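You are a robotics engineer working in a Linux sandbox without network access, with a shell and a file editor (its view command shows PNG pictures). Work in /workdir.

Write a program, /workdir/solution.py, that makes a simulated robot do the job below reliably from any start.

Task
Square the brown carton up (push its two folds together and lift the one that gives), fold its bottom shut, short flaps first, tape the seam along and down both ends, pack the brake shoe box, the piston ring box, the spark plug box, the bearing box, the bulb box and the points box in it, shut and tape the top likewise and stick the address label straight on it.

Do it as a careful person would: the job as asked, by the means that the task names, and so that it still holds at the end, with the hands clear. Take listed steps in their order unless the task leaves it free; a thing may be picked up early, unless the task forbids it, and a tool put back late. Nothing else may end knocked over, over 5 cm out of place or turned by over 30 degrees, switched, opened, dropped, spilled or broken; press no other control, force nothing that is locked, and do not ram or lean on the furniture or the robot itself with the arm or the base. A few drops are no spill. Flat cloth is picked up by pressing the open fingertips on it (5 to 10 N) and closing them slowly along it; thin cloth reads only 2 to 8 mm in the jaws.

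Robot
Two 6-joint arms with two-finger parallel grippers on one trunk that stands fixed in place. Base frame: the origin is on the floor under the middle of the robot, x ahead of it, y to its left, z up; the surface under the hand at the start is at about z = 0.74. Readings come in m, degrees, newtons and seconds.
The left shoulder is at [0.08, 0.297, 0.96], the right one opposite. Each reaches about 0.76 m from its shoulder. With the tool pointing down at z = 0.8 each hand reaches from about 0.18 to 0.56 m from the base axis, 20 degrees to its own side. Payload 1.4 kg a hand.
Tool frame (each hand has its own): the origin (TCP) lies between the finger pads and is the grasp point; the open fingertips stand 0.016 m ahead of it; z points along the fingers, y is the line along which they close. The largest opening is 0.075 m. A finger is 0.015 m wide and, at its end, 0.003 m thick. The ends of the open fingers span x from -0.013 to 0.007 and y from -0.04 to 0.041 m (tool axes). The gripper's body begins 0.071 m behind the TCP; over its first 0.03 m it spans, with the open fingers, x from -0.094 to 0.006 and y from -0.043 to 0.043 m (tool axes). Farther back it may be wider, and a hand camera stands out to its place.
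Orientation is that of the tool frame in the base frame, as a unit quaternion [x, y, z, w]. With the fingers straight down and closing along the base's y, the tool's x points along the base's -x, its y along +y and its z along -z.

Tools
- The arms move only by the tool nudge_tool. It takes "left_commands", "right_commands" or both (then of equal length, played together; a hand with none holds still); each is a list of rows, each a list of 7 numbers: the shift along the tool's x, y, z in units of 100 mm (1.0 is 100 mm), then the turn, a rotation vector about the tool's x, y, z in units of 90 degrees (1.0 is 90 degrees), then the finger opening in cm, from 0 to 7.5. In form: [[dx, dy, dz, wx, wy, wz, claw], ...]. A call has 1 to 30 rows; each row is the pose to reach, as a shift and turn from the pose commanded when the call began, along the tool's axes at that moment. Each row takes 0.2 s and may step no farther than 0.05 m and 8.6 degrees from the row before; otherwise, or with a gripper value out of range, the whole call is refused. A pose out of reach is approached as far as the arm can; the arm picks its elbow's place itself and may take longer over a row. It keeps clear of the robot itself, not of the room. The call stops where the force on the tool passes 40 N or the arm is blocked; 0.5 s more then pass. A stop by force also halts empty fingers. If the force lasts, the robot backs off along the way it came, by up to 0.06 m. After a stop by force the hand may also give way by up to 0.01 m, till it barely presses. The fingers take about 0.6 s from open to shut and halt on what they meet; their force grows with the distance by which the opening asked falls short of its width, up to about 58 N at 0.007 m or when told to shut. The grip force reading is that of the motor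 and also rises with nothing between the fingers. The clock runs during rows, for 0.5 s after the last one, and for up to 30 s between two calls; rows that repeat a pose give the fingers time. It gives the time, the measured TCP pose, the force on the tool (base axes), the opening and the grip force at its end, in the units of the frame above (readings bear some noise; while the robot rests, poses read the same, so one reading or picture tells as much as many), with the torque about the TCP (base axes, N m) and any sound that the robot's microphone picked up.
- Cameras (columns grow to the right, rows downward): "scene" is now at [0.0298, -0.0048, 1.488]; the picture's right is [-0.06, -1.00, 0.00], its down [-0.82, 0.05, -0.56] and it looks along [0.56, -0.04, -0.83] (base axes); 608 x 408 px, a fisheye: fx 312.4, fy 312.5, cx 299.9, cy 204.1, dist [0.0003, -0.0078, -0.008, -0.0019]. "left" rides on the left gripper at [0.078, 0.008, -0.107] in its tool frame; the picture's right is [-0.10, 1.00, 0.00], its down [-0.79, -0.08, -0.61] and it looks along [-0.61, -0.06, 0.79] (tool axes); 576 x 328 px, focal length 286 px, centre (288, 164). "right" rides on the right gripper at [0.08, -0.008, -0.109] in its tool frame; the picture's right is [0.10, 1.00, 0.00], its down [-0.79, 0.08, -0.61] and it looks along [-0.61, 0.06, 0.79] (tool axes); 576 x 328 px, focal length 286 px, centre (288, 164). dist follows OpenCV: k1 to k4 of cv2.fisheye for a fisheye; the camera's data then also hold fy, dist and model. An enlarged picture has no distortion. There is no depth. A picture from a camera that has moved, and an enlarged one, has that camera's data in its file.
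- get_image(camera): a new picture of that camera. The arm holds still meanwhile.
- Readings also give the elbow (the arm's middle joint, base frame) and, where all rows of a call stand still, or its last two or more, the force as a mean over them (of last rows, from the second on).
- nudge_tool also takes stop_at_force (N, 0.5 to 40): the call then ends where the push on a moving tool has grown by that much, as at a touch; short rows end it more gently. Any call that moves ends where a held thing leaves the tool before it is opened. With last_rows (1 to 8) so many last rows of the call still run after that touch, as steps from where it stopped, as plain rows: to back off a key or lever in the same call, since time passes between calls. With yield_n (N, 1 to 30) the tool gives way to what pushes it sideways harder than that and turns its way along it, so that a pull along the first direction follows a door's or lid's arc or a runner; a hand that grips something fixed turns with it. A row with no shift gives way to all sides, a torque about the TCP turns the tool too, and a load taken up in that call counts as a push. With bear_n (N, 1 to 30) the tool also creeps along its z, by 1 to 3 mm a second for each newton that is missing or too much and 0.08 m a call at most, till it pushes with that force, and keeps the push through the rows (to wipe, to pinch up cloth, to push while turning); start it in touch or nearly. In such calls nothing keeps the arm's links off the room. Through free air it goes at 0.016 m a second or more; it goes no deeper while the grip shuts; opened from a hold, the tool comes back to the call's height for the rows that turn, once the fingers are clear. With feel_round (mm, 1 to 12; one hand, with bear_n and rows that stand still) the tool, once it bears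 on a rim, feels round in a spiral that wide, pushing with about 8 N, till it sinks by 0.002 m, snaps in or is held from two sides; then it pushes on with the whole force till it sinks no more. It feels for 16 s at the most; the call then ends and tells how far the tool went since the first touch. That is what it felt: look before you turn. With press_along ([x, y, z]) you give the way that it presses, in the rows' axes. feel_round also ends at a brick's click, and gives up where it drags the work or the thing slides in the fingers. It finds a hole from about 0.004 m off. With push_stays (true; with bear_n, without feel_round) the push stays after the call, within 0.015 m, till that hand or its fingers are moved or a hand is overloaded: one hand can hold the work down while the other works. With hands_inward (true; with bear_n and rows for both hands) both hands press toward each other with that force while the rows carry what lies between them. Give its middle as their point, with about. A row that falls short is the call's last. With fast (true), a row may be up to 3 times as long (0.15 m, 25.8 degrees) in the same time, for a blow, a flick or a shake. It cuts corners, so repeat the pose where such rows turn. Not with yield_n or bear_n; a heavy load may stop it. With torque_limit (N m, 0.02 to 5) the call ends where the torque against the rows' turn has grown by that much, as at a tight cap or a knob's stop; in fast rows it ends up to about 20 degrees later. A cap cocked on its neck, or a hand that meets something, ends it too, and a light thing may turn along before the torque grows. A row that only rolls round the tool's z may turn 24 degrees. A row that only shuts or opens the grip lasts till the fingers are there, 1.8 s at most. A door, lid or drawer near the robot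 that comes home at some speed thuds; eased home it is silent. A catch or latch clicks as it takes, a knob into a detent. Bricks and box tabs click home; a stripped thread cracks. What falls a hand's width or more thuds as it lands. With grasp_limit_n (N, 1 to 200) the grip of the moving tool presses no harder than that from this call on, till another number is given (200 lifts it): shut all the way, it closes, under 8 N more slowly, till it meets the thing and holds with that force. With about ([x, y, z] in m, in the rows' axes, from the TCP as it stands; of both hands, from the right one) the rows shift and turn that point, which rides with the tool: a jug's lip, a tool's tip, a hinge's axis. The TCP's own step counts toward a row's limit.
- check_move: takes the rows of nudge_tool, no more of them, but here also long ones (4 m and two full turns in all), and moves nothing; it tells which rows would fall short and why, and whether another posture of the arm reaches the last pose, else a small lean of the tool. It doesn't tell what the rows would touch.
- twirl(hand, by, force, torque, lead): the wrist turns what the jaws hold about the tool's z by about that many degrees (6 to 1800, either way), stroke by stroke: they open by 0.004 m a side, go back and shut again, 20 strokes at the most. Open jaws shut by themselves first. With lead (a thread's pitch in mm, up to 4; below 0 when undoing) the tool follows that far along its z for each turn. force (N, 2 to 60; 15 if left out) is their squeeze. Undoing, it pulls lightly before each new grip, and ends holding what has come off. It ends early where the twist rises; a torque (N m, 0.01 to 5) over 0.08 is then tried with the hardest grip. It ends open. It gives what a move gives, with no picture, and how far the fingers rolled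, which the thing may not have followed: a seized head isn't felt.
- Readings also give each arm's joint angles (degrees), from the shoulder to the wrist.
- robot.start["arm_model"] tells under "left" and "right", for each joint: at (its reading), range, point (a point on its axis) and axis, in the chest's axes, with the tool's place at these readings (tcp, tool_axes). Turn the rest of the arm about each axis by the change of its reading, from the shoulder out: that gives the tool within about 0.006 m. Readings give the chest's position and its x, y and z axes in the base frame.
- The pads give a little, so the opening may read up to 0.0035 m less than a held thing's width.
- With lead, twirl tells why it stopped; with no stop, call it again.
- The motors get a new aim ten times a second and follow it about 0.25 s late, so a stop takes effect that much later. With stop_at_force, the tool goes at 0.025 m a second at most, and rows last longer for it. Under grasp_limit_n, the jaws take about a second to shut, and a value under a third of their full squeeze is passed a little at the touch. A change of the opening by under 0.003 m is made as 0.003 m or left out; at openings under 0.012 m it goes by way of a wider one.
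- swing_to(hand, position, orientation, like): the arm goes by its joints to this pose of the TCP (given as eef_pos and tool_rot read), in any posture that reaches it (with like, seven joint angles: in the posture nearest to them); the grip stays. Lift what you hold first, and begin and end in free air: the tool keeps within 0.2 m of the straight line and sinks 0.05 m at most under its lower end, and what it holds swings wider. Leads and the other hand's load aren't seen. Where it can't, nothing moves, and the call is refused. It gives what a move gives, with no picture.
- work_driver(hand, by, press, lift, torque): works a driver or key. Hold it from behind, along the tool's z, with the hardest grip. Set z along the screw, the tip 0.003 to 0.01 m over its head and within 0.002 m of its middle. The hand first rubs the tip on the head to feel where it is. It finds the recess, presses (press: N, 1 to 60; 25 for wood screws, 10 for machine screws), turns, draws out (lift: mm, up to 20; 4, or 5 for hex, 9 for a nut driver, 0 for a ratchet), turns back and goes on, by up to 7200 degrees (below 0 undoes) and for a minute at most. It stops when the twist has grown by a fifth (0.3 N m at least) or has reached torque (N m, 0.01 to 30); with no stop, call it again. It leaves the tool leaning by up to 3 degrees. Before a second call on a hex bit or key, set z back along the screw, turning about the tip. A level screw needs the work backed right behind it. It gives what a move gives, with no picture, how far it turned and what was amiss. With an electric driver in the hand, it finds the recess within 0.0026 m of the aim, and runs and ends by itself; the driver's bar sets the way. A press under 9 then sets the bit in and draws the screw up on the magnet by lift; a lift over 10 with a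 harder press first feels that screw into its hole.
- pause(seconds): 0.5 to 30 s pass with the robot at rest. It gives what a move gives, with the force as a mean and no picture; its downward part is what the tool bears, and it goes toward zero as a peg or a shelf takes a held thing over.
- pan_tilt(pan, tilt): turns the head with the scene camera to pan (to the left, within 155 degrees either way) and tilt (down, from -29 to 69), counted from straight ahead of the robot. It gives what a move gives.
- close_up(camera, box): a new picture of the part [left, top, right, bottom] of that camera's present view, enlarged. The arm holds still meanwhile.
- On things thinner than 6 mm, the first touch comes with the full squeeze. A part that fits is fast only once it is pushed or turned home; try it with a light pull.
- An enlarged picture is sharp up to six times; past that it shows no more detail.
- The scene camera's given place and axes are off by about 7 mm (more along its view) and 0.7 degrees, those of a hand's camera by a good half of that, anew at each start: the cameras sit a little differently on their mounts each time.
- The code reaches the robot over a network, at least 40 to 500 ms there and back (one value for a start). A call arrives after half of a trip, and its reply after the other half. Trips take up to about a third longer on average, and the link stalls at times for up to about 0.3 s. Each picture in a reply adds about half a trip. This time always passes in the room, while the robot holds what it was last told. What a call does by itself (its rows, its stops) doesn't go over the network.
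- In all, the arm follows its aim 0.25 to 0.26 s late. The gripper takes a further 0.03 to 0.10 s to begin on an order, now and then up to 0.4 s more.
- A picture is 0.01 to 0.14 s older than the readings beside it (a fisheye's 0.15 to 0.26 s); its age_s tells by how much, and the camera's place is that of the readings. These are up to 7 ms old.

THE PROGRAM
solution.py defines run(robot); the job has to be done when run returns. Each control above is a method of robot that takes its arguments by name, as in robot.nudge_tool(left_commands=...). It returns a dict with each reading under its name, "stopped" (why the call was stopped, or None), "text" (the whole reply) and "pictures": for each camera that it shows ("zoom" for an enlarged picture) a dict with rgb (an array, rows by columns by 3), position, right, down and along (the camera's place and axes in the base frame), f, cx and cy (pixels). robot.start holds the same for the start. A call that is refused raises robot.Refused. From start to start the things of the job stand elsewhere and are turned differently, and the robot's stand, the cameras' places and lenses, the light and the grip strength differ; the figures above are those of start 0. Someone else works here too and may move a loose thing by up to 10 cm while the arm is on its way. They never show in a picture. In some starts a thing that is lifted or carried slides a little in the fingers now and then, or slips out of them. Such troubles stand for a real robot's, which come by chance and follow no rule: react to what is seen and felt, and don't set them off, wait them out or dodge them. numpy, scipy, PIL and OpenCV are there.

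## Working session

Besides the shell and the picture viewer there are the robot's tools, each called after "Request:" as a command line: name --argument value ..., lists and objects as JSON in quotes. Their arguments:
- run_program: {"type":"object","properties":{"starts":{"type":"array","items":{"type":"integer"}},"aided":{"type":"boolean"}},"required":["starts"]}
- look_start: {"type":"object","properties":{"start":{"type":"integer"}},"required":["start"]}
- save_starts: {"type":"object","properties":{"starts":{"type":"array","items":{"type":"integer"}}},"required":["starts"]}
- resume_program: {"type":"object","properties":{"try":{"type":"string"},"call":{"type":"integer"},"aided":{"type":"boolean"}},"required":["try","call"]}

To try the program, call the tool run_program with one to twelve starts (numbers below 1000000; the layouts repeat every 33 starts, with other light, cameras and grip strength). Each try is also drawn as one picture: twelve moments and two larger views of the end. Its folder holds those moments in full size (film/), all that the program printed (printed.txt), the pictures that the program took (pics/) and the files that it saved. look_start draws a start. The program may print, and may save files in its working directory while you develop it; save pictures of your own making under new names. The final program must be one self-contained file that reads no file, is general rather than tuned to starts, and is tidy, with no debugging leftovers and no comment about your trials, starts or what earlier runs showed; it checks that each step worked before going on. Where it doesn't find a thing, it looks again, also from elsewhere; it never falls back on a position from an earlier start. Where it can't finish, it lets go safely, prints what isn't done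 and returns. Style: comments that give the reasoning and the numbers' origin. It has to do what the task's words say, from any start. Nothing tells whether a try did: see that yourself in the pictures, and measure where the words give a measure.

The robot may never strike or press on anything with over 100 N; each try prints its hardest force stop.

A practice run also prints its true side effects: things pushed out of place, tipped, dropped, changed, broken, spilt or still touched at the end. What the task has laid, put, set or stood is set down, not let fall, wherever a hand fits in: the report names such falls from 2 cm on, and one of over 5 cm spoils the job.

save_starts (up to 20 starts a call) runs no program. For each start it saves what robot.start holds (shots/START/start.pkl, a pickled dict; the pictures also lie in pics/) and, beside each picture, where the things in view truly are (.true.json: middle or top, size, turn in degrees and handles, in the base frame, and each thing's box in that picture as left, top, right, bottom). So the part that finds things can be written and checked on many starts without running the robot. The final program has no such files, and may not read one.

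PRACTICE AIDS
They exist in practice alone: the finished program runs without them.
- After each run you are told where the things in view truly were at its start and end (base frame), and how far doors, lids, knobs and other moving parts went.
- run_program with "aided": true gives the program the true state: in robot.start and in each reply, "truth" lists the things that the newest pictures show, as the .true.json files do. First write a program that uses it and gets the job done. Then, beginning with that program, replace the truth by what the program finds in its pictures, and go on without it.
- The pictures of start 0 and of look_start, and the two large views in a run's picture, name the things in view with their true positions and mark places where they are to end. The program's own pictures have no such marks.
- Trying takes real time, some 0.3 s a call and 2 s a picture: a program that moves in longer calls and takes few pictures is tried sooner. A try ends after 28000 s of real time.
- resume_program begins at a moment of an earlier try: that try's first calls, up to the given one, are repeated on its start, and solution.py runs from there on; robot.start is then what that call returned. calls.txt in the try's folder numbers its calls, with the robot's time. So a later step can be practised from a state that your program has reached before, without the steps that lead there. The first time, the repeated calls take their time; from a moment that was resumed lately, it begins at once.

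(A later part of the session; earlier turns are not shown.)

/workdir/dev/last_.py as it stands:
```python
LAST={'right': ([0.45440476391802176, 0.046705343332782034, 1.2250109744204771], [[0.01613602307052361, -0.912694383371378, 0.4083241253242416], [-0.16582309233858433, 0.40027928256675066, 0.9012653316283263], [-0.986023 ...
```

View /workdir/v/m.png

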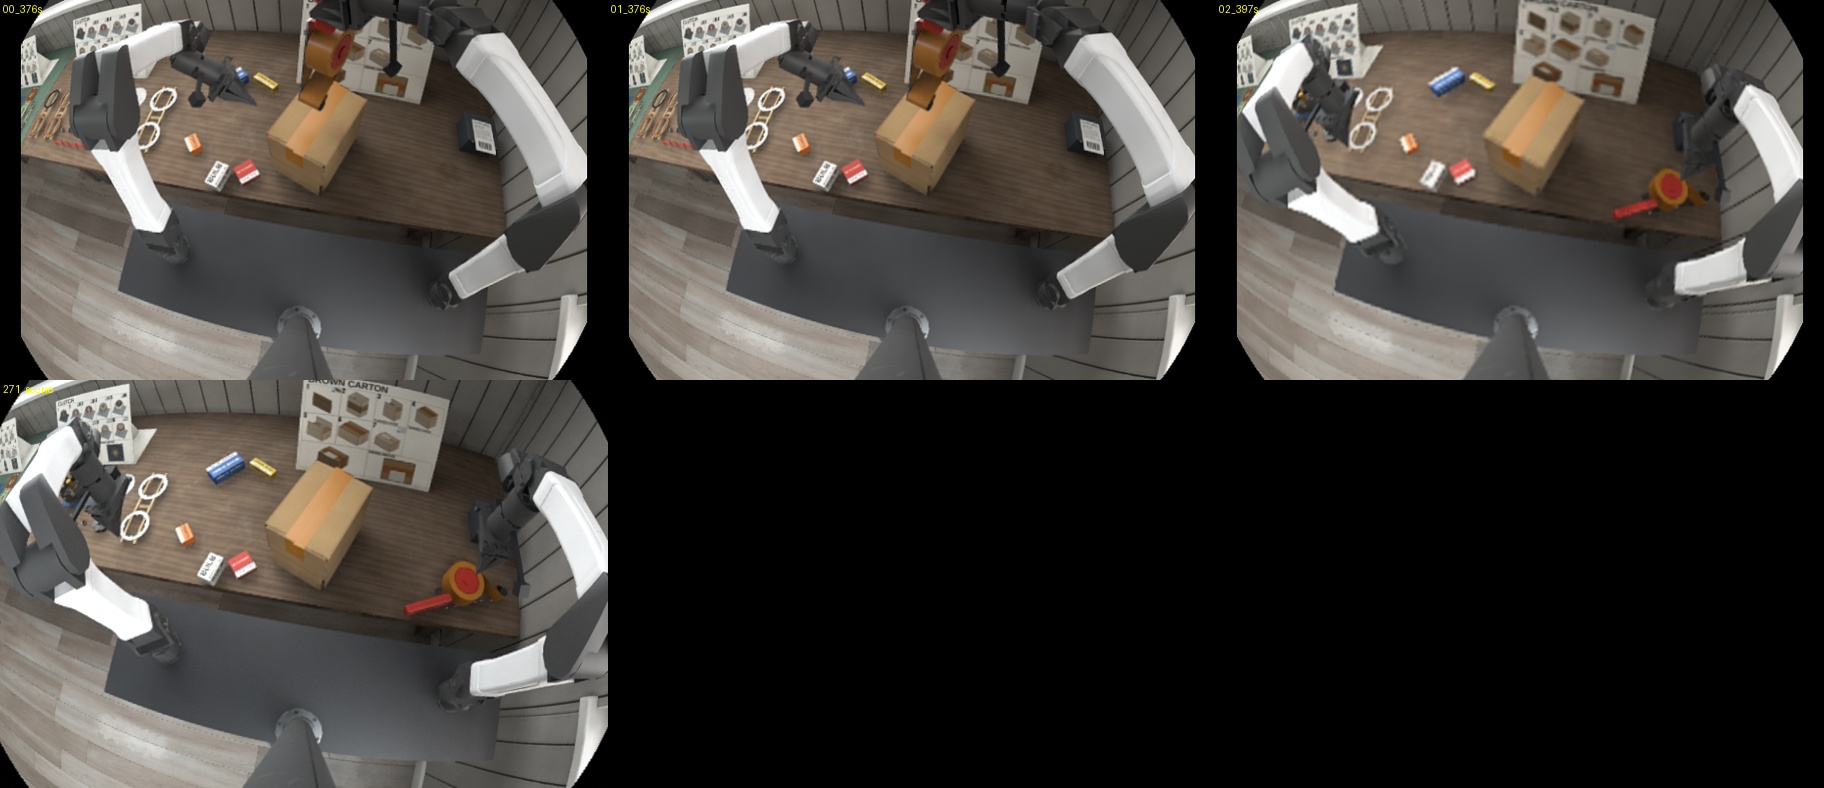

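```bash
cd /workdir/runs; for r in 010 011 013 031 032; do echo "== $r"; awk '/^def run/{f=1} f' ${r}_start6/solution.py; done; cat 011_start6/printed.txt | cut -c1-170 | head -30; cat 032_start6/printed.txt | cut -c1-150 | head -14
```

```text
== 010
def run(robot):
    B=Bot(robot); c,R0,ax,ay=cf(B); D=R0@DOWN
    pl=c+ay*.04; pr=c-ay*.19
    B.go(left=(tip(pl+Z*.1,D),D,0),right=(tip(pr+Z*.1,D),D,0))
    B.go(left=(tip(pl-Z*.004,D),),right=(tip(pr-Z*.004,D),),v=.02); B.st()
    d=V(-.04,.02,0)
    B.go(left=(B.L.cp+d,),right=(B.Rt.cp+d,),v=.01); B.st(); tr(B,'drag')
    B.go(left=(B.L.cp+Z*.06,),right=(B.Rt.cp+Z*.06,)); tr(B)
    c,R0,ax,ay=cf(B)
    RL=R0@rot(X,-20)@DOWN; RR=R0@rot(X,15)@DOWN
    pl=c+ay*.128; pr=c-ay*.275
    B.go(left=[(tip(pl+Z*.06,RL),RL,0),(tip(pl-Z*.006,RL),)],right=[(tip(pr+Z*.06,RR),RR,0),(tip(pr-Z*.006,RR),)],v=.02); B.st()
    B.go(left=(tip(c+ay*.112-Z*.003,RL),),right=(tip(c-ay*.258-Z*.002,RR),),v=.005); B.st(); tr(B)
    B.pic('scene')
    h=c-ay*.11+Z*.002
    for a in (3,6,10,20,30,45,60,75,90):
        RR=R0@rot(X,15+min(a,45)*.6)@DOWN; RL=R0@rot(X,-20-min(a,60)*.4)@DOWN
        p=h+.140*(-ay*np.cos(np.radians(a))+Z*np.sin(np.radians(a)))-ay*.002
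        B.go(right=(tip(p,RR),RR),left=(tip(c+ay*.112-Z*.002,RL),RL),v=.008); B.st(a,'r'); tr(B)
        if a in (20,60,90): B.pic('scene')
    B.go(right=(B.Rt.cp-ay*.03,),v=.008); tr(B,'back')
    B.go(right=(B.Rt.cp-ay*.03,),v=.008); tr(B,'back')
    B.go(right=(B.Rt.cp-ay*.06,),v=.008); tr(B,'back')
    B.pic('scene'); tr(B)
== 011
def run(robot):
    B=Bot(robot); c,R0,ax,ay=cf(B); tr(B)
    h=c-ay*.11+Z*.002
    def at(a,r): return h+r*(-ay*cs(a)[0]+Z*cs(a)[1])
    RR=B.Rt.cR
    RL=R0@rot(X,-58)@DOWN
    B.go(left=(tip(c+ay*.112+Z*.004,RL),RL),v=.008); tr(B); B.st('','l')
    for a in (100,110,118):
        B.go(right=(tip(at(a,.135),RR),RR),v=.008); tr(B,a); B.st('','r')
    for amax in (125,140,155,168):
        RR=R0@rot(X,25)@DOWN
        B.go(right=(tip(at(amax-3,.125),RR),RR),left=(tip(c+ay*.26+Z*.09,RL),RL) if amax>125 else (B.L.cp,),v=.008); tr(B,amax);B.st('','r')
        B.go(right=(tip(at(amax+3,.125),RR),RR),v=.008); tr(B,amax)
        B.go(right=[(tip(at(a,.135),RR),RR) for a in np.linspace(amax,45,8)],v=.01); tr(B,'back')
        B.read(robot.pause(seconds=3)); tr(B,'3s')
        B.go(left=(tip(c+ay*.112+Z*.004,RL),RL),v=.02)
        B.go(right=[(tip(at(a,.135),RR),RR) for a in np.linspace(45,118,8)],v=.01); tr(B,'118')
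    B.pic('scene')
== 013
def run(robot):
    B=Bot(robot); c,R0,ax,ay=cf(B); tr(B)
    H=(('left',1),('right',-1)); ro=-40
    P0=c+Z*.077-ax*.025
    def both(P,b,w): return {h:(tip(P+ay*s*w,R0@squeeze_pose(s,b,ro)),R0@squeeze_pose(s,b,ro),0) for h,s in H}
    B.go(left=(B.L.cp+ay*.02+Z*.03,),right=(B.Rt.cp+Z*.02,))
    B.go(**both(P0+Z*.02,65,.15)); B.go(**both(P0,65,.13))
    B.go(**both(P0,65,.098),v=.01)
    for t in (10,30,50,70,85):
        P=P0+ax*(.0*t/90)+Z*(.135*np.sin(np.radians(min(90,t*1.8))))
        B.go(**both(P,65-t,.098)|{},v=.015,w=5); tr(B,t)
    B.st()
    P[2]=.885
    B.go(**both(P,-15,.098),v=.005,w=5); B.st(t); tr(B)
    B.go(**both(P,-15,.14),v=.01); tr(B)
    B.pic('scene'); tr(B)
    for t in B.last['truth']:
        if 'carton' in t['name']: print(t['name'][13:],t.get('centre'),t.get('pivot'),t.get('axis'))
== 031
def run(robot):
    B=Bot(robot); top=.917; C,y,R0=state(B); H=y+90; A=hdir(H)
    B.go(left=hold1(C,R0,top,0,13)[:2]+(3.5,),v=.005,hold=6); B.st('','l'); C,y,R0=state(B); B.scam=B.pic('scene')
    def to(a,h,lam,F=V(0,0,0),v=.006,**k):
        B.go(right=gun_cmd(C+A*a+Z*(top+h),H,lam,F),v=v,w=3,**k); P,G=roller_of(B.Rt)
        print((a,h,lam),'roller',np.round(((P-C)@A,(P-C)@R0[:,0],P[2]-top),3),'lam %.0f'%np.degrees(np.arcsin(G[2,1])),'F',np.round((B.Rt.f@A,B.Rt.f[2]),1),'FL',np.round((B.L.f@A,B.L.f[2]),1))
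    def z(a=-.1): zoom_at(B,'scene',C+A*a+Z*(top),.2); tr(B)
    to(-.145,-.045,0,v=.02); to(-.125,-.045,0); to(-.123,-.045,0,A*4,hold=3); z()
    to(-.123,-.02,0,A*4); to(-.123,0,0,A*4); z()
    to(-.118,.009,0,(A-Z)*3); to(-.11,.012,0,-Z*5+A*2); z()
    to(-.08,.012,0,-Z*5+A*2); z(); to(-.04,.012,3,-Z*5+A*2); z(-.08); 
== 032
def run(robot):
    B=Bot(robot); top=.917; C,y,R0=state(B); H=y+90; A=hdir(H); B.scam=B.pic('scene'); b=.02
    def to(a,h,lam,F=V(0,0,0),v=.006,**k):
        B.go(right=gun_cmd(C+A*a+Z*(top+h)+R0[:,0]*b,H,lam,F),v=v,w=3,**k); P,G=roller_of(B.Rt)
        print((a,h,lam),'roller',np.round(((P-C)@A,(P-C)@R0[:,0],P[2]-top),3),'lam %.0f'%np.degrees(np.arcsin(G[2,1])),'F',np.round((B.Rt.f@A,B.Rt.f[2]),1),'FL',np.round((B.L.f@A,B.L.f[2]),1))
    def z(a=-.1): zoom_at(B,'scene',C+A*a+Z*(top),.2); tr(B)
    to(-.145,-.045,0,v=.02); to(-.128,-.045,0); to(-.128,-.045,0,A*4,hold=3)
    to(-.128,-.02,0,A*4); to(-.128,0.01,0,A*3); z(); B.pic('left')
    to(-.122,.025,0,A*2); to(-.105,.025,0,A*2); z()
    to(-.10,.015,0,-Z*5+A*1); z(); to(-.07,.015,0,-Z*5+A*2); z(); to(-.03,.015,3,-Z*5+A*2); z(-.08); B.pic('left')
 24.9 C[0.417, 0.027, 0.743] y-90.0 t1 lw=83 lbf=0 ltf=0 rbf=-0 bw=97 fbf=0 bbf=0
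 26.2 C[0.417, 0.028, 0.742] y-90.0 t0 lw=82.8 ltf=0 lbf=0 rbf=-0 bw=97.2 bbf=0 btf=0
 t=26.2 l p=[0.4149 0.1503 0.7507] err=[-2.1 -2.3 -1.8] rerr=[-0.5  0.2 -0.3] F=[-4.5  1.5  2.3] T=[0.07 0.05 0.02] op=0.0 gr=45.8
100 28.1 C[0.417, 0.028, 0.743] y-90.0 t1 lw=103.2 ltf=0 lbf=0 rbf=-0 bw=76.8 btf=0 bbf=0
 t=28.1 r p=[ 0.4188 -0.0614  0.8989] err=[ 1.8  9.  12.2] rerr=[ 2.3 -1.4  0.8] F=[-1.5 -0.9  6. ] T=[ 0.04  0.   -0.02] op=0.0 gr=44.8
110 29.4 C[0.417, 0.028, 0.743] y-90.0 t1 lw=113 lbf=0 ltf=0 rbf=-0 bw=67 bbf=0 fbf=0
 t=29.4 r p=[ 0.4151 -0.0378  0.8917] err=[-1.9  9.8 11.1] rerr=[ 2.7 -0.8  1.3] F=[-0.8  0.1  5.5] T=[0.02 0.04 0.06] op=0.0 gr=46.0
118 30.7 C[0.417, 0.028, 0.743] y-90.0 t1 lw=121 ltf=0 lbf=0.5 rbf=-0 bw=59 bbf=0 ftf=0
 t=30.7 r p=[ 0.4121 -0.0203  0.8827] err=[-4.9 10.1  9.7] rerr=[ 3.  -0.2  1.5] F=[-2.7 -1.6  4.3] T=[0.04 0.05 0.05] op=0.0 gr=45.6
125 32.0 C[0.414, 0.014, 0.745] y-91.0 t1 lw=132 lbf=0.6 ltf=3.1 bw=48 rbf=-0 bbf=0 btf=-0.3
 t=32.0 r p=[ 0.416  -0.0103  0.8709] err=[-1.  13.2  8.4] rerr=[ 3.2 -0.9  1. ] F=[-5.1 -1.6  2.1] T=[ 0.11 -0.02  0.06] op=0.0 gr=45.9
125 33.1 C[0.413, 0.009, 0.745] y-92.0 t2 lw=135 lbf=0.6 ltf=3.2 bw=45 rbf=-0 bbf=0 btf=-0.6
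back 38.4 C[0.413, 0.009, 0.742] y-92.0 t0 lw=81.2 lbf=0.6 ltf=1.1 rbf=-0 fbf=0.5 ftf=0 bw=98.8
3s 42.1 C[0.413, 0.009, 0.742] y-92.0 t0 lw=81.2 lbf=0.6 ltf=1.1 rbf=-0 fbf=0.5 ftf=0 bw=98.8
118 48.1 C[0.413, 0.022, 0.743] y-91.0 t0 lw=123.5 rbf=-0 lbf=0.6 ltf=1.1 bw=56.5 fbf=0.7 ftf=0
140 53.1 C[0.414, 0.034, 0.742] y-90.0 t0 lw=135 rbf=-0 ltf=1.2 lbf=1.3 bw=45 fbf=0.7 ftf=0.5
 t=53.1 r p=[0.4131 0.001  0.8463] err=[-3.9 -0.7  4.5] rerr=[0.1 0.1 0.7] F=[-1.2 -2.9  4.7] T=[-0.05  0.04  0.03] op=0.0 gr=45.6
140 54.3 C[0.416, 0.046, 0.742] y-89.0 t0 lw=135 rbf=-0 ltf=1.2 lbf=1.4 bw=45 fbf=0.7 ftf=0.5
back 61.0 C[0.415, 0.049, 0.742] y-89.0 t0 lw=89.8 rbf=-0 ltf=1.2 lbf=1.4 bw=90.2 bbf=-0.1
3s 64.7 C[0.415, 0.049, 0.742] y-89.0 t0 lw=89.8 rbf=-0 ltf=1.2 lbf=1.4 bw=90.2 bbf=-0.1
118 72.3 C[0.414, 0.022, 0.743] y-92.0 t1 lw=123.9 ltf=1.2 rbf=-0 lbf=1.4 bw=56.1 ftf=0.5 btf=-0.6
155 77.4 C[0.421, 0.062, 0.742] y-90.0 t0 lw=135 rbf=-0 lbf=1.7 ltf=1.3 bw=45 fbf=0.7 ftf=0.5
 t=77.4 r p=[0.4196 0.0292 0.8451] err=[ 2.6  8.6 29.9] rerr=[ 3.6 -0.9  0.3] F=[-4.2 -5.3 10.3] T=[ 0.08 -0.01  0.06] op=0.0 gr=45.6
155 78.5 C[0.423, 0.07, 0.742] y-89.0 t0 lw=135 rbf=-0 lbf=1.7 ltf=1.3 bw=45 fbf=0.7 ftf=0.5
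back 85.2 C[0.422, 0.078, 0.742] y-89.0 t0 lw=92.2 lbf=1.3 ltf=1.3 rbf=-0 bw=87.8 bbf=-0.1
3s 88.9 C[0.422, 0.078, 0.742] y-89.0 t0 lw=92.2 lbf=1.3 ltf=1.3 rbf=-0 bw=87.8 bbf=-0.1
118 96.6 C[0.421, 0.017, 0.742] y-92.0 t0 lw=124 rbf=-0 lbf=1.3 ltf=1.6 bw=56 bbf=-0.1 fbf=0.7
168 101.7 C[0.436, 0.085, 0.742] y-89.0 t0 lw=135 lbf=1.3 rbf=-0 bw=45 ltf=1.1 bbf=-0.1 fbf=0.6
 t=101.7 r p=[0.4265 0.0496 0.8415] err=[ 9.5 18.6 52.6] rerr=[ 7.2 -1.5  0.3] F=[-3.9 -7.1 15. ] T=[ 0.08 -0.01  0.01] op=0.0 gr=45.9
168 102.8 C[0.436, 0.089, 0.742] y-89.0 t0 lw=135 lbf=1.6 rbf=-0 bw=45 ltf=1.1 bbf=-0.1 fbf=0.6
 277.8 C[0.378, -0.034, 0.866] y-24.0 t90 lbf=92.4 lw=87.4 fbf=90.4 bbf=90.3 bw=92.6 ltf=1.2 rbf=90.6 ftf=0.4 rw=87.4
(-0.145, -0.045, 0) roller [-0.141  0.018 -0.048] lam -1 F [-5.9 -2.9] FL [ 2.8 13.4]
(-0.128, -0.045, 0) roller [-0.135  0.018 -0.046] lam 0 F [-6.6 -3. ] FL [ 2.2 14.9]
  NOTE 283.8 ['heard: rip']
(-0.128, -0.045, 0) roller [-0.131  0.018 -0.046] lam 0 F [-8.4 -1.6] FL [ 2.  13.9]
  NOTE 285.5 ['heard: rip']
(-0.128, -0.02, 0) roller [-0.131  0.016 -0.03 ] lam -0 F [-8.8 -4.1] FL [ 2.  15.2]
(-0.128, 0.01, 0) roller [-0.112  0.02   0.015] lam -2 F [ 1.2 -4.6] FL [ 1.  13.7]
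 287.4 C[0.378, -0.034, 0.866] y-24.0 t90 lbf=92.4 lw=87.4 fbf=90.4 bbf=90.3 bw=92.6 ltf=1.2 rbf=90.6 ftf=0.4 rw=87.4
(-0.122, 0.025, 0) roller [-0.086  0.013  0.021] lam -6 F [ 4.1 -8.1] FL [ 2.  14.2]
(-0.105, 0.025, 0) roller [-0.071  0.013  0.022] lam -5 F [-5.3 -0.9] FL [ 2.2 14.8]
 290.8 C[0.378, -0.034, 0.866] y-24.0 t90 lbf=92.4 lw=87.4 fbf=90.4 bbf=90.3 bw=92.6 ltf=1.2 rbf=90.6 ftf=0.4
  NOTE 293.8 ['heard: snap, rip']
(-0.1, 0.015, 0) roller [-0.071  0.012  0.013] lam -5 F [0.  1.7] FL [ 1.9 13.7]
```

```bash
cd /workdir; ls; ls dev; wc -l dev/*.py; cat dev/mk.sh; cat dev/lib0.py
```

```text
dev
pics
runs
shots
solution.py
start0
v
crop.py
e1.py
e2.py
e3.py
e4.py
e5.py
e6.py
g1.py
g2.py
g3.py
g4.py
g5.py
g6.py
geo.py
gun0.py
h1.py
h2.py
h3.py
kin.py
last.py
last_.py
lay.py
lib0.py
lib1.py
mk.sh
mont.py
t1.py
t2.py
t3.py
t4.py
t5.py
vis.py
    7 dev/crop.py
   11 dev/e1.py
   28 dev/e2.py
   22 dev/e3.py
   18 dev/e4.py
   19 dev/e5.py
   16 dev/e6.py
   13 dev/g1.py
   14 dev/g2.py
   16 dev/g3.py
   12 dev/g4.py
   14 dev/g5.py
   20 dev/g6.py
   63 dev/geo.py
    6 dev/gun0.py
  147 dev/h1.py
   26 dev/h2.py
   58 dev/h3.py
   54 dev/kin.py
   15 dev/last.py
    1 dev/last_.py
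   11 dev/lay.py
  197 dev/lib0.py
   49 dev/lib1.py
   15 dev/mont.py
   19 dev/t1.py
   18 dev/t2.py
   25 dev/t3.py
    7 dev/t4.py
   23 dev/t5.py
   19 dev/vis.py
  963 total
#!/bin/bash
cd /workdir/dev; cat last_.py "$@" > ../solution.py
import numpy as np, cv2, pickle
from scipy.spatial.transform import Rotation as Rot
np.set_printoptions(precision=4,suppress=True,linewidth=160)
LO=np.array([-148,-88,2,-88,2,-118.]);HI=np.array([173,118,175,88,178,118.])
X,Y,Z=np.eye(3)
def V(*a): return np.array(a,float)
def unit(v): v=np.asarray(v,float); return v/np.linalg.norm(v)
def rv(v): return Rot.from_rotvec(v).as_matrix()
def rot(axis,deg): return rv(unit(axis)*np.radians(deg))
def logR(R): return Rot.from_matrix(R).as_rotvec()
def frame(z,y=None,x=None):
    z=unit(z)
    if y is not None:
        x=unit(np.cross(y,z))
    else:
        x=unit(np.asarray(x,float)-z*np.dot(x,z))
    return np.column_stack([x,np.cross(z,x),z])
DOWN=np.diag([-1.,1,-1])
def model(hand):
    s=1 if hand=='left' else -1
    P=np.array([[.06,.3*s,0],[.08,.3*s,0],[.08,.3*s,.264],[.02,.3*s,.509],[.02,.3*s,.583],[.02,.3*s,.583]])+[0,0,.96]
    A=np.array([[0,0,-s],[0,1,0],[0,1,0],[0,1,0],[-s,0,0],[0,1,0.]])
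    tcp=np.array([.064,.1337*s,.583+.96]); R=np.array([[1,0,0],[0,0,-s],[0,s,0.]])
    return P,A,tcp,R
def rod(a,t):
    K=np.array([[0,-a[2],a[1]],[a[2],0,-a[0]],[-a[1],a[0],0]]); return np.eye(3)+np.sin(t)*K+(1-np.cos(t))*K@K
def fk(hand,q,links=False):
    P,A,t,R=model(hand); q=np.radians(q)
    for j in range(5,-1,-1):
        r=rod(A[j],q[j]); t=P[j]+r@(t-P[j]); R=r@R
        P[j+1:]=P[j]+(P[j+1:]-P[j])@r.T
    return (t,R,P) if links else (t,R)
def ik(hand,p,R):
    s=1 if hand=='left' else -1
    W=np.asarray(p)+R@np.array([-.044,0,-.1663])
    d=W-np.array([.06,.3*s,.96]); a=np.arctan2(d[1],d[0]); q0=-s*a
    Rz=rod(Z,-a); d=Rz@d; Rl=Rz@R; z=Rl[:,2]
    q4=np.arccos(np.clip(-s*z[1],-1,1))
    pit=np.arctan2(z[0],z[2])
    e=np.array([np.sin(pit),np.cos(pit)])
    w=np.array([d[0]-.02,d[2]])-.074*e
    L1=.264;L2=np.hypot(.06,.245);off=np.arctan2(.06,.245)
    c=(w@w-L1*L1-L2*L2)/(2*L1*L2)
    if abs(c)>1: return None
    el=np.arccos(c)
    q1=np.arctan2(w[0],w[1])-np.arctan2(L2*np.sin(el),L1+L2*np.cos(el))
    q2=el+off; q3=pit-q1-q2; q3=(q3+np.pi)%(2*np.pi)-np.pi
    R0=rod(Y,pit)@rod(-s*X,q4)@np.array([[1,0,0],[0,0,-s],[0,s,0.]])
    D=R0.T@Rl; q5=-s*np.arctan2(D[1,0],D[0,0])
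    return np.degrees([q0,q1,q2,q3,q4,q5])
def margin(hand,p,R):
    q=ik(hand,p,R)
    if q is None: return -99
    return min(np.min(np.minimum(q-LO,HI-q)),q[2]-14)
class Arm:
    pass
class Bot:
    def __init__(s,robot):
        s.r=robot; s.a={h:Arm() for h in ('left','right')}; s.L=s.a['left']; s.Rt=s.a['right']
        s.truth={}
        s.read(robot.start)
        for h,a in s.a.items(): a.cp=a.p.copy(); a.cR=a.R.copy(); a.cg=a.open*100 if a.grip<3 else 0; a.name=h
        if robot.start['t']>0:
            for h,(p,R,g) in LAST.items(): a=s.a[h]; a.cp=V(*p); a.cR=np.array(R); a.cg=a.cg if g is None else g
    def read(s,r):
        s.last=r
        for t in r.get('truth') or []: s.truth[t['name']]=t
        if 'left_eef_pos' not in r: return
        s.t=r['t']
        for h,a in s.a.items():
            a.p=V(*r[h+'_eef_pos']); a.R=Rot.from_quat(r[h+'_tool_rot']).as_matrix(); a.f=V(*r[h+'_wrist_force']); a.tq=V(*r[h+'_ft_torque'])
            a.open=r[h+'_opening']; a.grip=r[h+'_grip_force']; a.q=np.delete(r[h+'_joint angles'],2)
    def notes(s,r):
        keys=('t:','left_','right_','chest','head pan','stops so far')
        return [l for l in r['text'].split('\n') if not l.startswith(keys) and 'joints allow' not in l]
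    def send(s,paths,**kw):
        n=len(next(iter(paths.values())))
        for k in range(0,n,30):
            args={}
            for h,P in paths.items():
                a=s.a[h]
                args[h+'_commands']=[[float(v) for v in (*(a.cR.T@(p-a.cp)*10),*(logR(a.cR.T@R)/(np.pi/2)),np.clip(g,0,7.5))] for p,R,g in P[k:k+30]]
            r=s.r.nudge_tool(**args,**kw); s.read(r)
            for h,P in paths.items():
                a=s.a[h]; a.cp,a.cR,a.cg=P[k:k+30][-1]
                if not r['stopped']:
                    with open('log.pkl','ab') as f: pickle.dump((h,s.t,a.cp,a.cR,a.p,a.R,a.q,a.f,a.tq,a.cg),f)
            nt=s.notes(r)
            if nt: print('  NOTE',s.t,nt)
            if r['stopped'] or 'out of reach' in r['text'] or 'bear_n' in kw or 'yield_n' in kw:
                for h in paths: a=s.a[h]; a.cp=a.p.copy(); a.cR=a.R.copy()
                if r['stopped']: return r
        return r
    def go(s,left=None,right=None,v=.03,w=7.,hold=0,**kw):
        """each: list of waypoints (p,R,g), None entries keep"""
        W={h:(x if isinstance(x,list) else [x]) for h,x in (('left',left),('right',right)) if x is not None}
        cur={h:(s.a[h].cp,s.a[h].cR,s.a[h].cg) for h in W}; paths={h:[] for h in W}
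        for i in range(len(next(iter(W.values())))):
            nxt={h:tuple(c if x is None else (np.asarray(x,float) if j<2 else x) for j,(c,x) in enumerate(zip(cur[h],(tuple(W[h][i])+(None,None))[:3]))) for h in W}
            n=max(max(int(np.ceil(max(np.linalg.norm(nxt[h][0]-cur[h][0])/v,np.degrees(np.linalg.norm(logR(cur[h][1].T@nxt[h][1])))/w)-1e-6)) for h in W),1)
            for h in W:
                d=logR(cur[h][1].T@nxt[h][1])
                for k in range(1,n+1): paths[h].append((cur[h][0]+(nxt[h][0]-cur[h][0])*k/n,cur[h][1]@rv(d*k/n),nxt[h][2]))
            cur=nxt
        for h in W:
            paths[h]+=[paths[h][-1]]*hold
            m=min(margin(h,p,R) for p,R,g in paths[h])
            if m<1: print('  MARGIN',h,m,paths[h][-1][0])
        return s.send(paths,**kw)
    def joint(s,h,p,R,g=None):
        a=s.a[h]; q0=ikf(h,a.cp,a.cR)[0]; q1=np.clip(ikf(h,p,R)[0],LO+V(2,2,16,2,2,2),HI-2); g=a.cg if g is None else g
        return s.go(**{h:[fk(h,q0+(q1-q0)*k/8)+(g,) for k in range(1,9)]},v=.04,w=8)
    def pic(s,cam):
        r=s.r.get_image(camera=cam); s.read(r); return r['pictures'][cam]
    def zoom(s,cam,box):
        r=s.r.close_up(camera=cam,box=[int(b) for b in box]); s.read(r); return r['pictures']['zoom']
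    def st(s,tag='',hs='lr'):
        for h,a in s.a.items():
            if h[0] in hs: print(f'{tag} t={s.t} {h[0]} p={a.p} err={np.round((a.p-a.cp)*1e3,1)} rerr={np.round(np.degrees(logR(a.R@a.cR.T)),1)} F={a.f} T={a.tq} op={a.open} gr={a.grip}')
CAMP={'left':V(.078,.008,-.107),'right':V(.08,-.008,-.109)}
CAMR={'left':frame([-.61,-.06,.79],x=[-.1,1,0]),'right':frame([-.61,.06,.79],x=[.1,1,0])}
def lookpose(h,eye,target,best=True):
    """tool pose that puts the camera at eye looking at target (upper half of the picture), best joint margin"""
    out=[]
    d=unit(np.asarray(target)-eye)
    for ro in range(0,360,10):
        Rc=frame(d,x=np.cross(d,V(.01,.02,1)))@rot(Z,ro)@rot(X,-12)
        R=Rc@CAMR[h].T; p=eye-R@CAMP[h]
        out.append((min(margin(h,p,R),25)-0.02*abs(np.degrees(np.linalg.norm(logR(R@DOWN.T)))),p,R))
    m,p,R=max(out,key=lambda o:o[0]); return p,R
def project(P,cam):
    d=np.asarray(P,float)-cam['position']; x=d@cam['right'];y=d@cam['down'];z=d@cam['along']
    if cam.get('model')=='fisheye':
        r=np.hypot(x,y); t=np.arctan2(r,z); k=cam['dist']; td=t*(1+k[0]*t**2+k[1]*t**4+k[2]*t**6+k[3]*t**8)
        return np.stack([cam['cx']+cam['f']*td*x/r,cam['cy']+cam['fy']*td*y/r],-1)
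    return np.stack([cam['cx']+cam['f']*x/z,cam['cy']+cam['f']*y/z],-1)
def ray(uv,cam):
    uv=np.asarray(uv,float); x=(uv[...,0]-cam['cx'])/cam['f']; y=(uv[...,1]-cam['cy'])/cam.get('fy',cam['f'])
    if cam.get('model')=='fisheye':
        td=np.hypot(x,y); t=td.copy(); k=cam['dist']
        for _ in range(6): t=td/(1+k[0]*t**2+k[1]*t**4+k[2]*t**6+k[3]*t**8)
        sc=np.tan(t)/np.maximum(td,1e-9); x=x*sc;y=y*sc
    return x[...,None]*cam['right']+y[...,None]*cam['down']+cam['along']
def onz(uv,cam,z):
    d=ray(uv,cam); return cam['position']+d*((z-cam['position'][2])/d[...,2])[...,None]
def zoom_at(B,cam,P,size):
    c=B.pic(cam) if cam!='scene' or not hasattr(B,'scam') else B.scam
    if cam=='scene': B.scam=c
    u=project(P,c); r=size/2*c['f']/np.linalg.norm(np.asarray(P)-c['position'])
    H,W=c['rgb'].shape[:2]
    return B.zoom(cam,[max(0,u[0]-r),max(0,u[1]-r),min(W,u[0]+r),min(H,u[1]+r)])

def tr(B,tag='',full=False):
    T={t['name']:t for t in B.last.get('truth') or []}
    o=[]
    for n,t in T.items():
        if n=='brown carton': o.append(f"C{t['centre']} y{t['yaw']} t{t['tilt']}")
        elif n.startswith('brown carton') and 'now' in t: o.append(''.join(w[0] for w in n.split()[2:])+('=%g'%t['now']))
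    print(tag,B.t,' '.join(o))
def tip(p,R): return p-R[:,2]*.016
def cf(B):
    T=B.truth['brown carton']; c=V(*T['centre']); R0=rot(Z,T['yaw']+90); c[2]=.74
    return c,R0,R0[:,0],R0[:,1]
def cs(a): return np.cos(np.radians(a)),np.sin(np.radians(a))
def hull(h,p,R,o=0.):
    S=[]
    for z,xb,t in ((.016,-.006,.003),(.004,-.015,.004),(-.008,-.025,.006),(-.02,-.035,.01),(-.033,-.048,.014),(-.045,-.07,.019),(-.056,-.094,.023)):
        for x in np.linspace(xb,.006,3):
            for sg in (1,-1): S+=[(x,sg*(o/2+t),z,0),(x,sg*o/2,z,0)]
    for x in (-.094,-.044,.006):
        for y in (-.043,0,.043): S+=[(x,y,-.066,0),(x,y,-.095,0)]
    S+=[(-.044,0,z,.03) for z in (-.11,-.135)]+[(.086,0,-.122,.018),(.05,0,-.124,.007),(.02,0,-.124,.007)]
    S=np.array(S); S[:,:3]=p+S[:,:3]@R.T
    q=ik(h,p,R)
    if q is not None:
        _,_,P=fk(h,q,True); W=P[4]; e=unit(W-P[3]); n=unit(np.cross(Z,P[1]-P[0])); b=np.cross(n,e)
        A=[(*W,.035),(*(W-b*.05),.035),(*P[3],.047)]
        A+=[(*(P[3]+(P[2]-P[3])*t),.042) for t in (.25,.5,.75,1)]
        S=np.vstack([S,A])
    return S
def boxdist(S,box):
    c,R,hs=box; d=np.abs((S[:,:3]-c)@R)-hs
    return np.linalg.norm(np.maximum(d,0),axis=1)+np.minimum(d.max(1),0)-S[:,3]
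def panels(C,R0,top,short=(0,0),long=(0,0),low=.74):
    """standing carton: C centre (xy), top = z of long flap hinges; short=(left,right), long=(near,far) fold angles"""
    C=V(C[0],C[1],0); o={}
    for nm,d,half,off,a,dz in (('left',Y,.074,.111,short[0],-.004),('right',-Y,.074,.111,short[1],-.004),('near',-X,.11,.076,long[0],0),('far',X,.11,.076,long[1],0)):
        d=R0@d; e=np.cross(Z,d); u=Z*cs(a)[0]-d*cs(a)[1]
        o[nm+' wall']=(C+d*off+Z*(top+low)/2,np.column_stack([d,e,Z]),V(.002,half,(top-low)/2+dz))
        o[nm]=(C+d*off+Z*(top+dz)+u*.0375,np.column_stack([np.cross(e,u),e,u]),V(.002,half,.0375))
    return o
def clear(h,p,R,obs,o=0.,skip=0):
    S=hull(h,p,R,o)[skip:]; return min((round(float(boxdist(S,b).min())*1e3),n) for n,b in obs.items())
def cf2(B):
    l=V(*B.truth['brown carton left wall']['centre']); r=V(*B.truth['brown carton right wall']['centre'])
    ay=unit((l-r)*[1,1,0]); ax=np.cross(ay,Z); C=(l+r)/2; top=C[2]+.051; C[2]=0
    return C,np.column_stack([ax,ay,Z]),ax,ay,top
```

```bash
cd /workdir/dev; cat lib1.py geo.py
```

```text
def ortho(cam,z,c,half,res=.001):
    n=int(half/res); a=np.arange(n,-n,-1)*res
    P=np.stack([*np.meshgrid(c[0]+a,c[1]+a,indexing='ij'),np.full((2*n,2*n),z)],-1)
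    uv=project(P,cam).astype('f4')
    return cv2.remap(cam['rgb'],uv[...,0],uv[...,1],cv2.INTER_LINEAR),P
def hsv(im):
    h=cv2.cvtColor(cv2.GaussianBlur(im,(0,0),1),cv2.COLOR_RGB2HSV).astype(float); return (h[...,0]*2+60)%360-60,h[...,1]/255,h[...,2]/255
def blobs(m,amin):
    n,L,st,_=cv2.connectedComponentsWithStats(m.astype('u1')); return [L==i for i in np.argsort(-st[:,4]) if i>0 and st[i,4]>=amin]
def find_gun(cam,c):
    im,P=ortho(cam,.775,c,.25); h,s,v=hsv(im); out={}
    for b in blobs((abs(h)<14)&(s>.5)&(v>.25),900):
        p=P[b][:,:2]; m=p.mean(0); w,e=np.linalg.eigh(np.cov((p-m).T)); L=np.sqrt(12*w)
        if L[1]>.09 and L[0]<.05: out['handle']=(m,e[:,1],L)
        elif L[1]<.08 and L[0]>.04:
            p=onz(project(V(*m,.775),cam),cam,.796); out['hub']=(p[:2],L)
    print(out)
    m,u,_=out['handle']; hub=out['hub'][0]; u=u*np.sign(u@(hub-m))
    return V(*m,.769),np.degrees(np.arctan2(u[1],u[0])),V(*hub,.769)
def gunR(Hd,lam):
    c,s=cs(lam); u=-c*Z-s*Hd; v=-(c*Hd-s*Z); return np.column_stack([u,v,np.cross(u,v)])
def gripR(tau,flip):
    c,s=cs(tau); return frame([s,0,-c],y=[0,-1 if flip else 1,0])
def hdir(a): return V(*cs(a),0)
ROLLER=V(.1415,-.05,0); GRIP=V(-.05,-.016,0)
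def gun_tool(P,H,lam,tau=0,grip=GRIP):
    G=gunR(hdir(H),lam); return P+G@(grip-ROLLER),G@gripR(tau,1)
def roller_of(a,tau=15,grip=GRIP):
    G=a.R@gripR(tau,1).T; return a.p+G@(ROLLER-grip),G
def gt(B,tag):
    if QUIET: return
    P,G=roller_of(B.Rt); a=B.Rt; qc=ik('right',a.cp,a.cR)
    print(tag,B.t,'roller',np.round(P,3),'lam %.1f'%np.degrees(np.arcsin(G[2,1])),'lean %.1f'%np.degrees(np.arcsin(G[2,2])),'dq',np.round(a.q-qc,1),'F',a.f,'T',a.tq,a.open,[(t['centre'],t['handles']) for t in B.last.get('truth') or [] if 'gun' in t['name']])
KJ=V(80,80,80,10,10,10)
def axes_of(h,q):
    P,A,t,R=model(h); q=np.radians(q); A=A.astype(float)
    for j in range(5,-1,-1):
        r=rod(A[j],q[j]); P[j+1:]=P[j]+(P[j+1:]-P[j])@r.T; A[j+1:]=A[j+1:]@r.T
    return P,A
def torques(h,q,loads):
    P,A=axes_of(h,q); return sum(np.einsum('ij,ij->i',A,np.cross(at-P,F)) for at,F in loads)
def give(h,q,loads): return np.degrees(torques(h,q,loads)/KJ)
COM=V(.04,0,0)
def gun_cmd(P,H,lam,push=V(0,0,0),tau=15,grip=GRIP):
    p,R=gun_tool(P,H,lam,tau,grip); q=ik('right',p,R); G=gunR(hdir(H),lam)
    return fk('right',q+give('right',q,[(P+G@(COM-ROLLER),Z*4.3),(P,push)]))+(0,)
def pushed(h,p,R,F,at=None):
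    q=ikf(h,p,R)[0]; return fk(h,q+give(h,q,[(p+R[:,2]*.016 if at is None else at,F)]))
QUIET=1
import math
def ikf(hand,p,R):
    """fast ik, also returns joint points"""
    s=1 if hand=='left' else -1
    W=p+R@WR; dx=W[0]-.06; dy=W[1]-.3*s; a=math.atan2(dy,dx); ca,sa=math.cos(a),math.sin(a)
    Rl=np.array([[ca,sa,0],[-sa,ca,0],[0,0,1]])@R
    q4=math.acos(max(-1,min(1,-s*Rl[1,2]))); pit=math.atan2(Rl[0,2],Rl[2,2]); e0,e1=math.sin(pit),math.cos(pit)
    w0=math.hypot(dx,dy)-.02-.074*e0; w1=W[2]-.96-.074*e1
    c=(w0*w0+w1*w1-.264**2-.25224**2)/(2*.264*.25224); over=max(0,c-1); el=math.acos(max(-1,min(1,c)))
    q1=math.atan2(w0,w1)-math.atan2(.25224*math.sin(el),.264+.25224*math.cos(el)); q2=el+.24017-over*3
    q3=(pit-q1-q2+math.pi)%(2*math.pi)-math.pi
    xl=np.array([e1,0,-e0]); q5=-s*math.atan2(-xl@Rl[:,1],xl@Rl[:,0])
    q=np.degrees([-s*a,q1,q2,q3,q4,q5]); r=V(ca,sa,0); S=V(.06,.3*s,.96)+r*.02
    E=S+.264*(r*math.sin(q1)+Z*math.cos(q1)); e=r*e0+Z*e1
    return q,(S,E,W-.074*e,W,np.cross(V(-sa,ca,0),e))
WR=V(-.044,0,-.1663)
def _hand(o):
    S=[]
    for z,xb,t in ((.016,-.006,.003),(.004,-.015,.004),(-.008,-.025,.006),(-.02,-.035,.01),(-.033,-.048,.014),(-.045,-.07,.019),(-.056,-.094,.023)):
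        for x in np.linspace(xb,.006,3):
            for sg in (1,-1): S+=[(x,sg*(o/2+t),z,0)]
    for x in (-.094,-.044,.006):
        for y in (-1,0,1): S+=[(x,y*max(.043,o/2+.026),-.066,0),(x,y*.043,-.095,0)]
    S+=[(-.044,0,-.08,.03)]+[(-.044,0,z,.03) for z in (-.11,-.135)]+[(.086,0,-.122,.018),(.05,0,-.124,.007),(.02,0,-.124,.007)]
    return np.array(S)
_H={}
def body(h,p,R,o=0.):
    if o not in _H: _H[o]=_hand(o)
    S=_H[o].copy(); S[:,:3]=p+S[:,:3]@R.T
    q,(Sh,E,F,W,b)=ikf(h,p,R)
    A=[(*W,.035),(*(W-b*.05),.035),(*F,.047)]+[(*(F+(E-F)*t),.045) for t in (.2,.4,.6,.8,1)]+[(*(E+(Sh-E)*t),.05) for t in (.2,.4,.6,.8,1)]
    return np.vstack([S,A]),min(np.min(np.minimum(q-LO,HI-q)),q[2]-14)
from scipy.spatial.distance import cdist
def gap(A,B): return (cdist(A[:,:3],B[:,:3])-A[:,3:]-B[:,3]).min()
GUN=np.array([(u,-.016,0,.017) for u in np.linspace(-.14,-.04,6)]+[(.037+.03*cs(a)[0],.009+.03*cs(a)[1],0,.03) for a in range(0,360,45)]+[(.1415,-.05,w,.012) for w in (-.016,0,.016)]+[(.11,-.025,w,.018) for w in (-.012,.012)])
def gunbody(P,G):
    S=GUN.copy(); S[:,:3]=P+(S[:,:3]-ROLLER)@G.T; return S
def obsgap(S,obs): return min(boxdist(S,b).min() for b in obs.values())
def ypr(a,b,c):
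    """azimuth the tool points to, tilt from down, roll"""
    return rot(Z,a)@rot(Y,-b)@DOWN@rot(Z,c)
def search(f,lo,hi,n=600,iters=6,seed=0,x0=None):
    rng=np.random.default_rng(seed); lo=np.array(lo,float);hi=np.array(hi,float)
    P=rng.uniform(lo,hi,(n,len(lo)))
    if x0 is not None: P[0]=x0
    F=np.array([f(x) for x in P])
    for it in range(iters):
        k=np.argsort(-F)[:12]; P=P[k];F=F[k]
        N=np.clip(P[rng.integers(0,6 if it>2 else 12,n//4)]+rng.normal(0,1,(n//4,len(lo)))*(hi-lo)*.1*.65**it,lo,hi)
        P=np.vstack([P,N]);F=np.r_[F,[f(x) for x in N]]
    k=np.argsort(-F)[:3]; return P[k],F[k]
def slab(C,R0,top,d,half,off,a,dz=0):
    """flap as a thick slab lying inward of its outer face"""
    d=R0@d; e=np.cross(Z,d); u=Z*cs(a)[0]-d*cs(a)[1]; n=np.cross(e,u)
    return C+d*off+Z*(top+dz)+u*.0375-n*.028,np.column_stack([n,e,u]),V(.03,half,.0375)
def flap_pt(C,R0,top,d,off,a,r,along=0):
    e=R0@np.cross(Z,d); d=R0@d; u=Z*cs(a)[0]-d*cs(a)[1]; n=Z*cs(a)[1]+d*cs(a)[0]
    return C+d*off+e*along+Z*top+u*r+n*.004
def block(C,R0,top): return (C+Z*(top+.74)/2,R0,V(.077,.112,(top-.74)/2))
def jaw_R(d,gam,psi,kap,sg):
    e=np.cross(Z,d); w=-d*cs(gam)[1]+Z*cs(gam)[0]; z=-d*cs(gam)[0]-Z*cs(gam)[1]
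    T=rot(z,kap); w=T@w
    return frame(rot(w,psi)@z,y=w*sg),w
```

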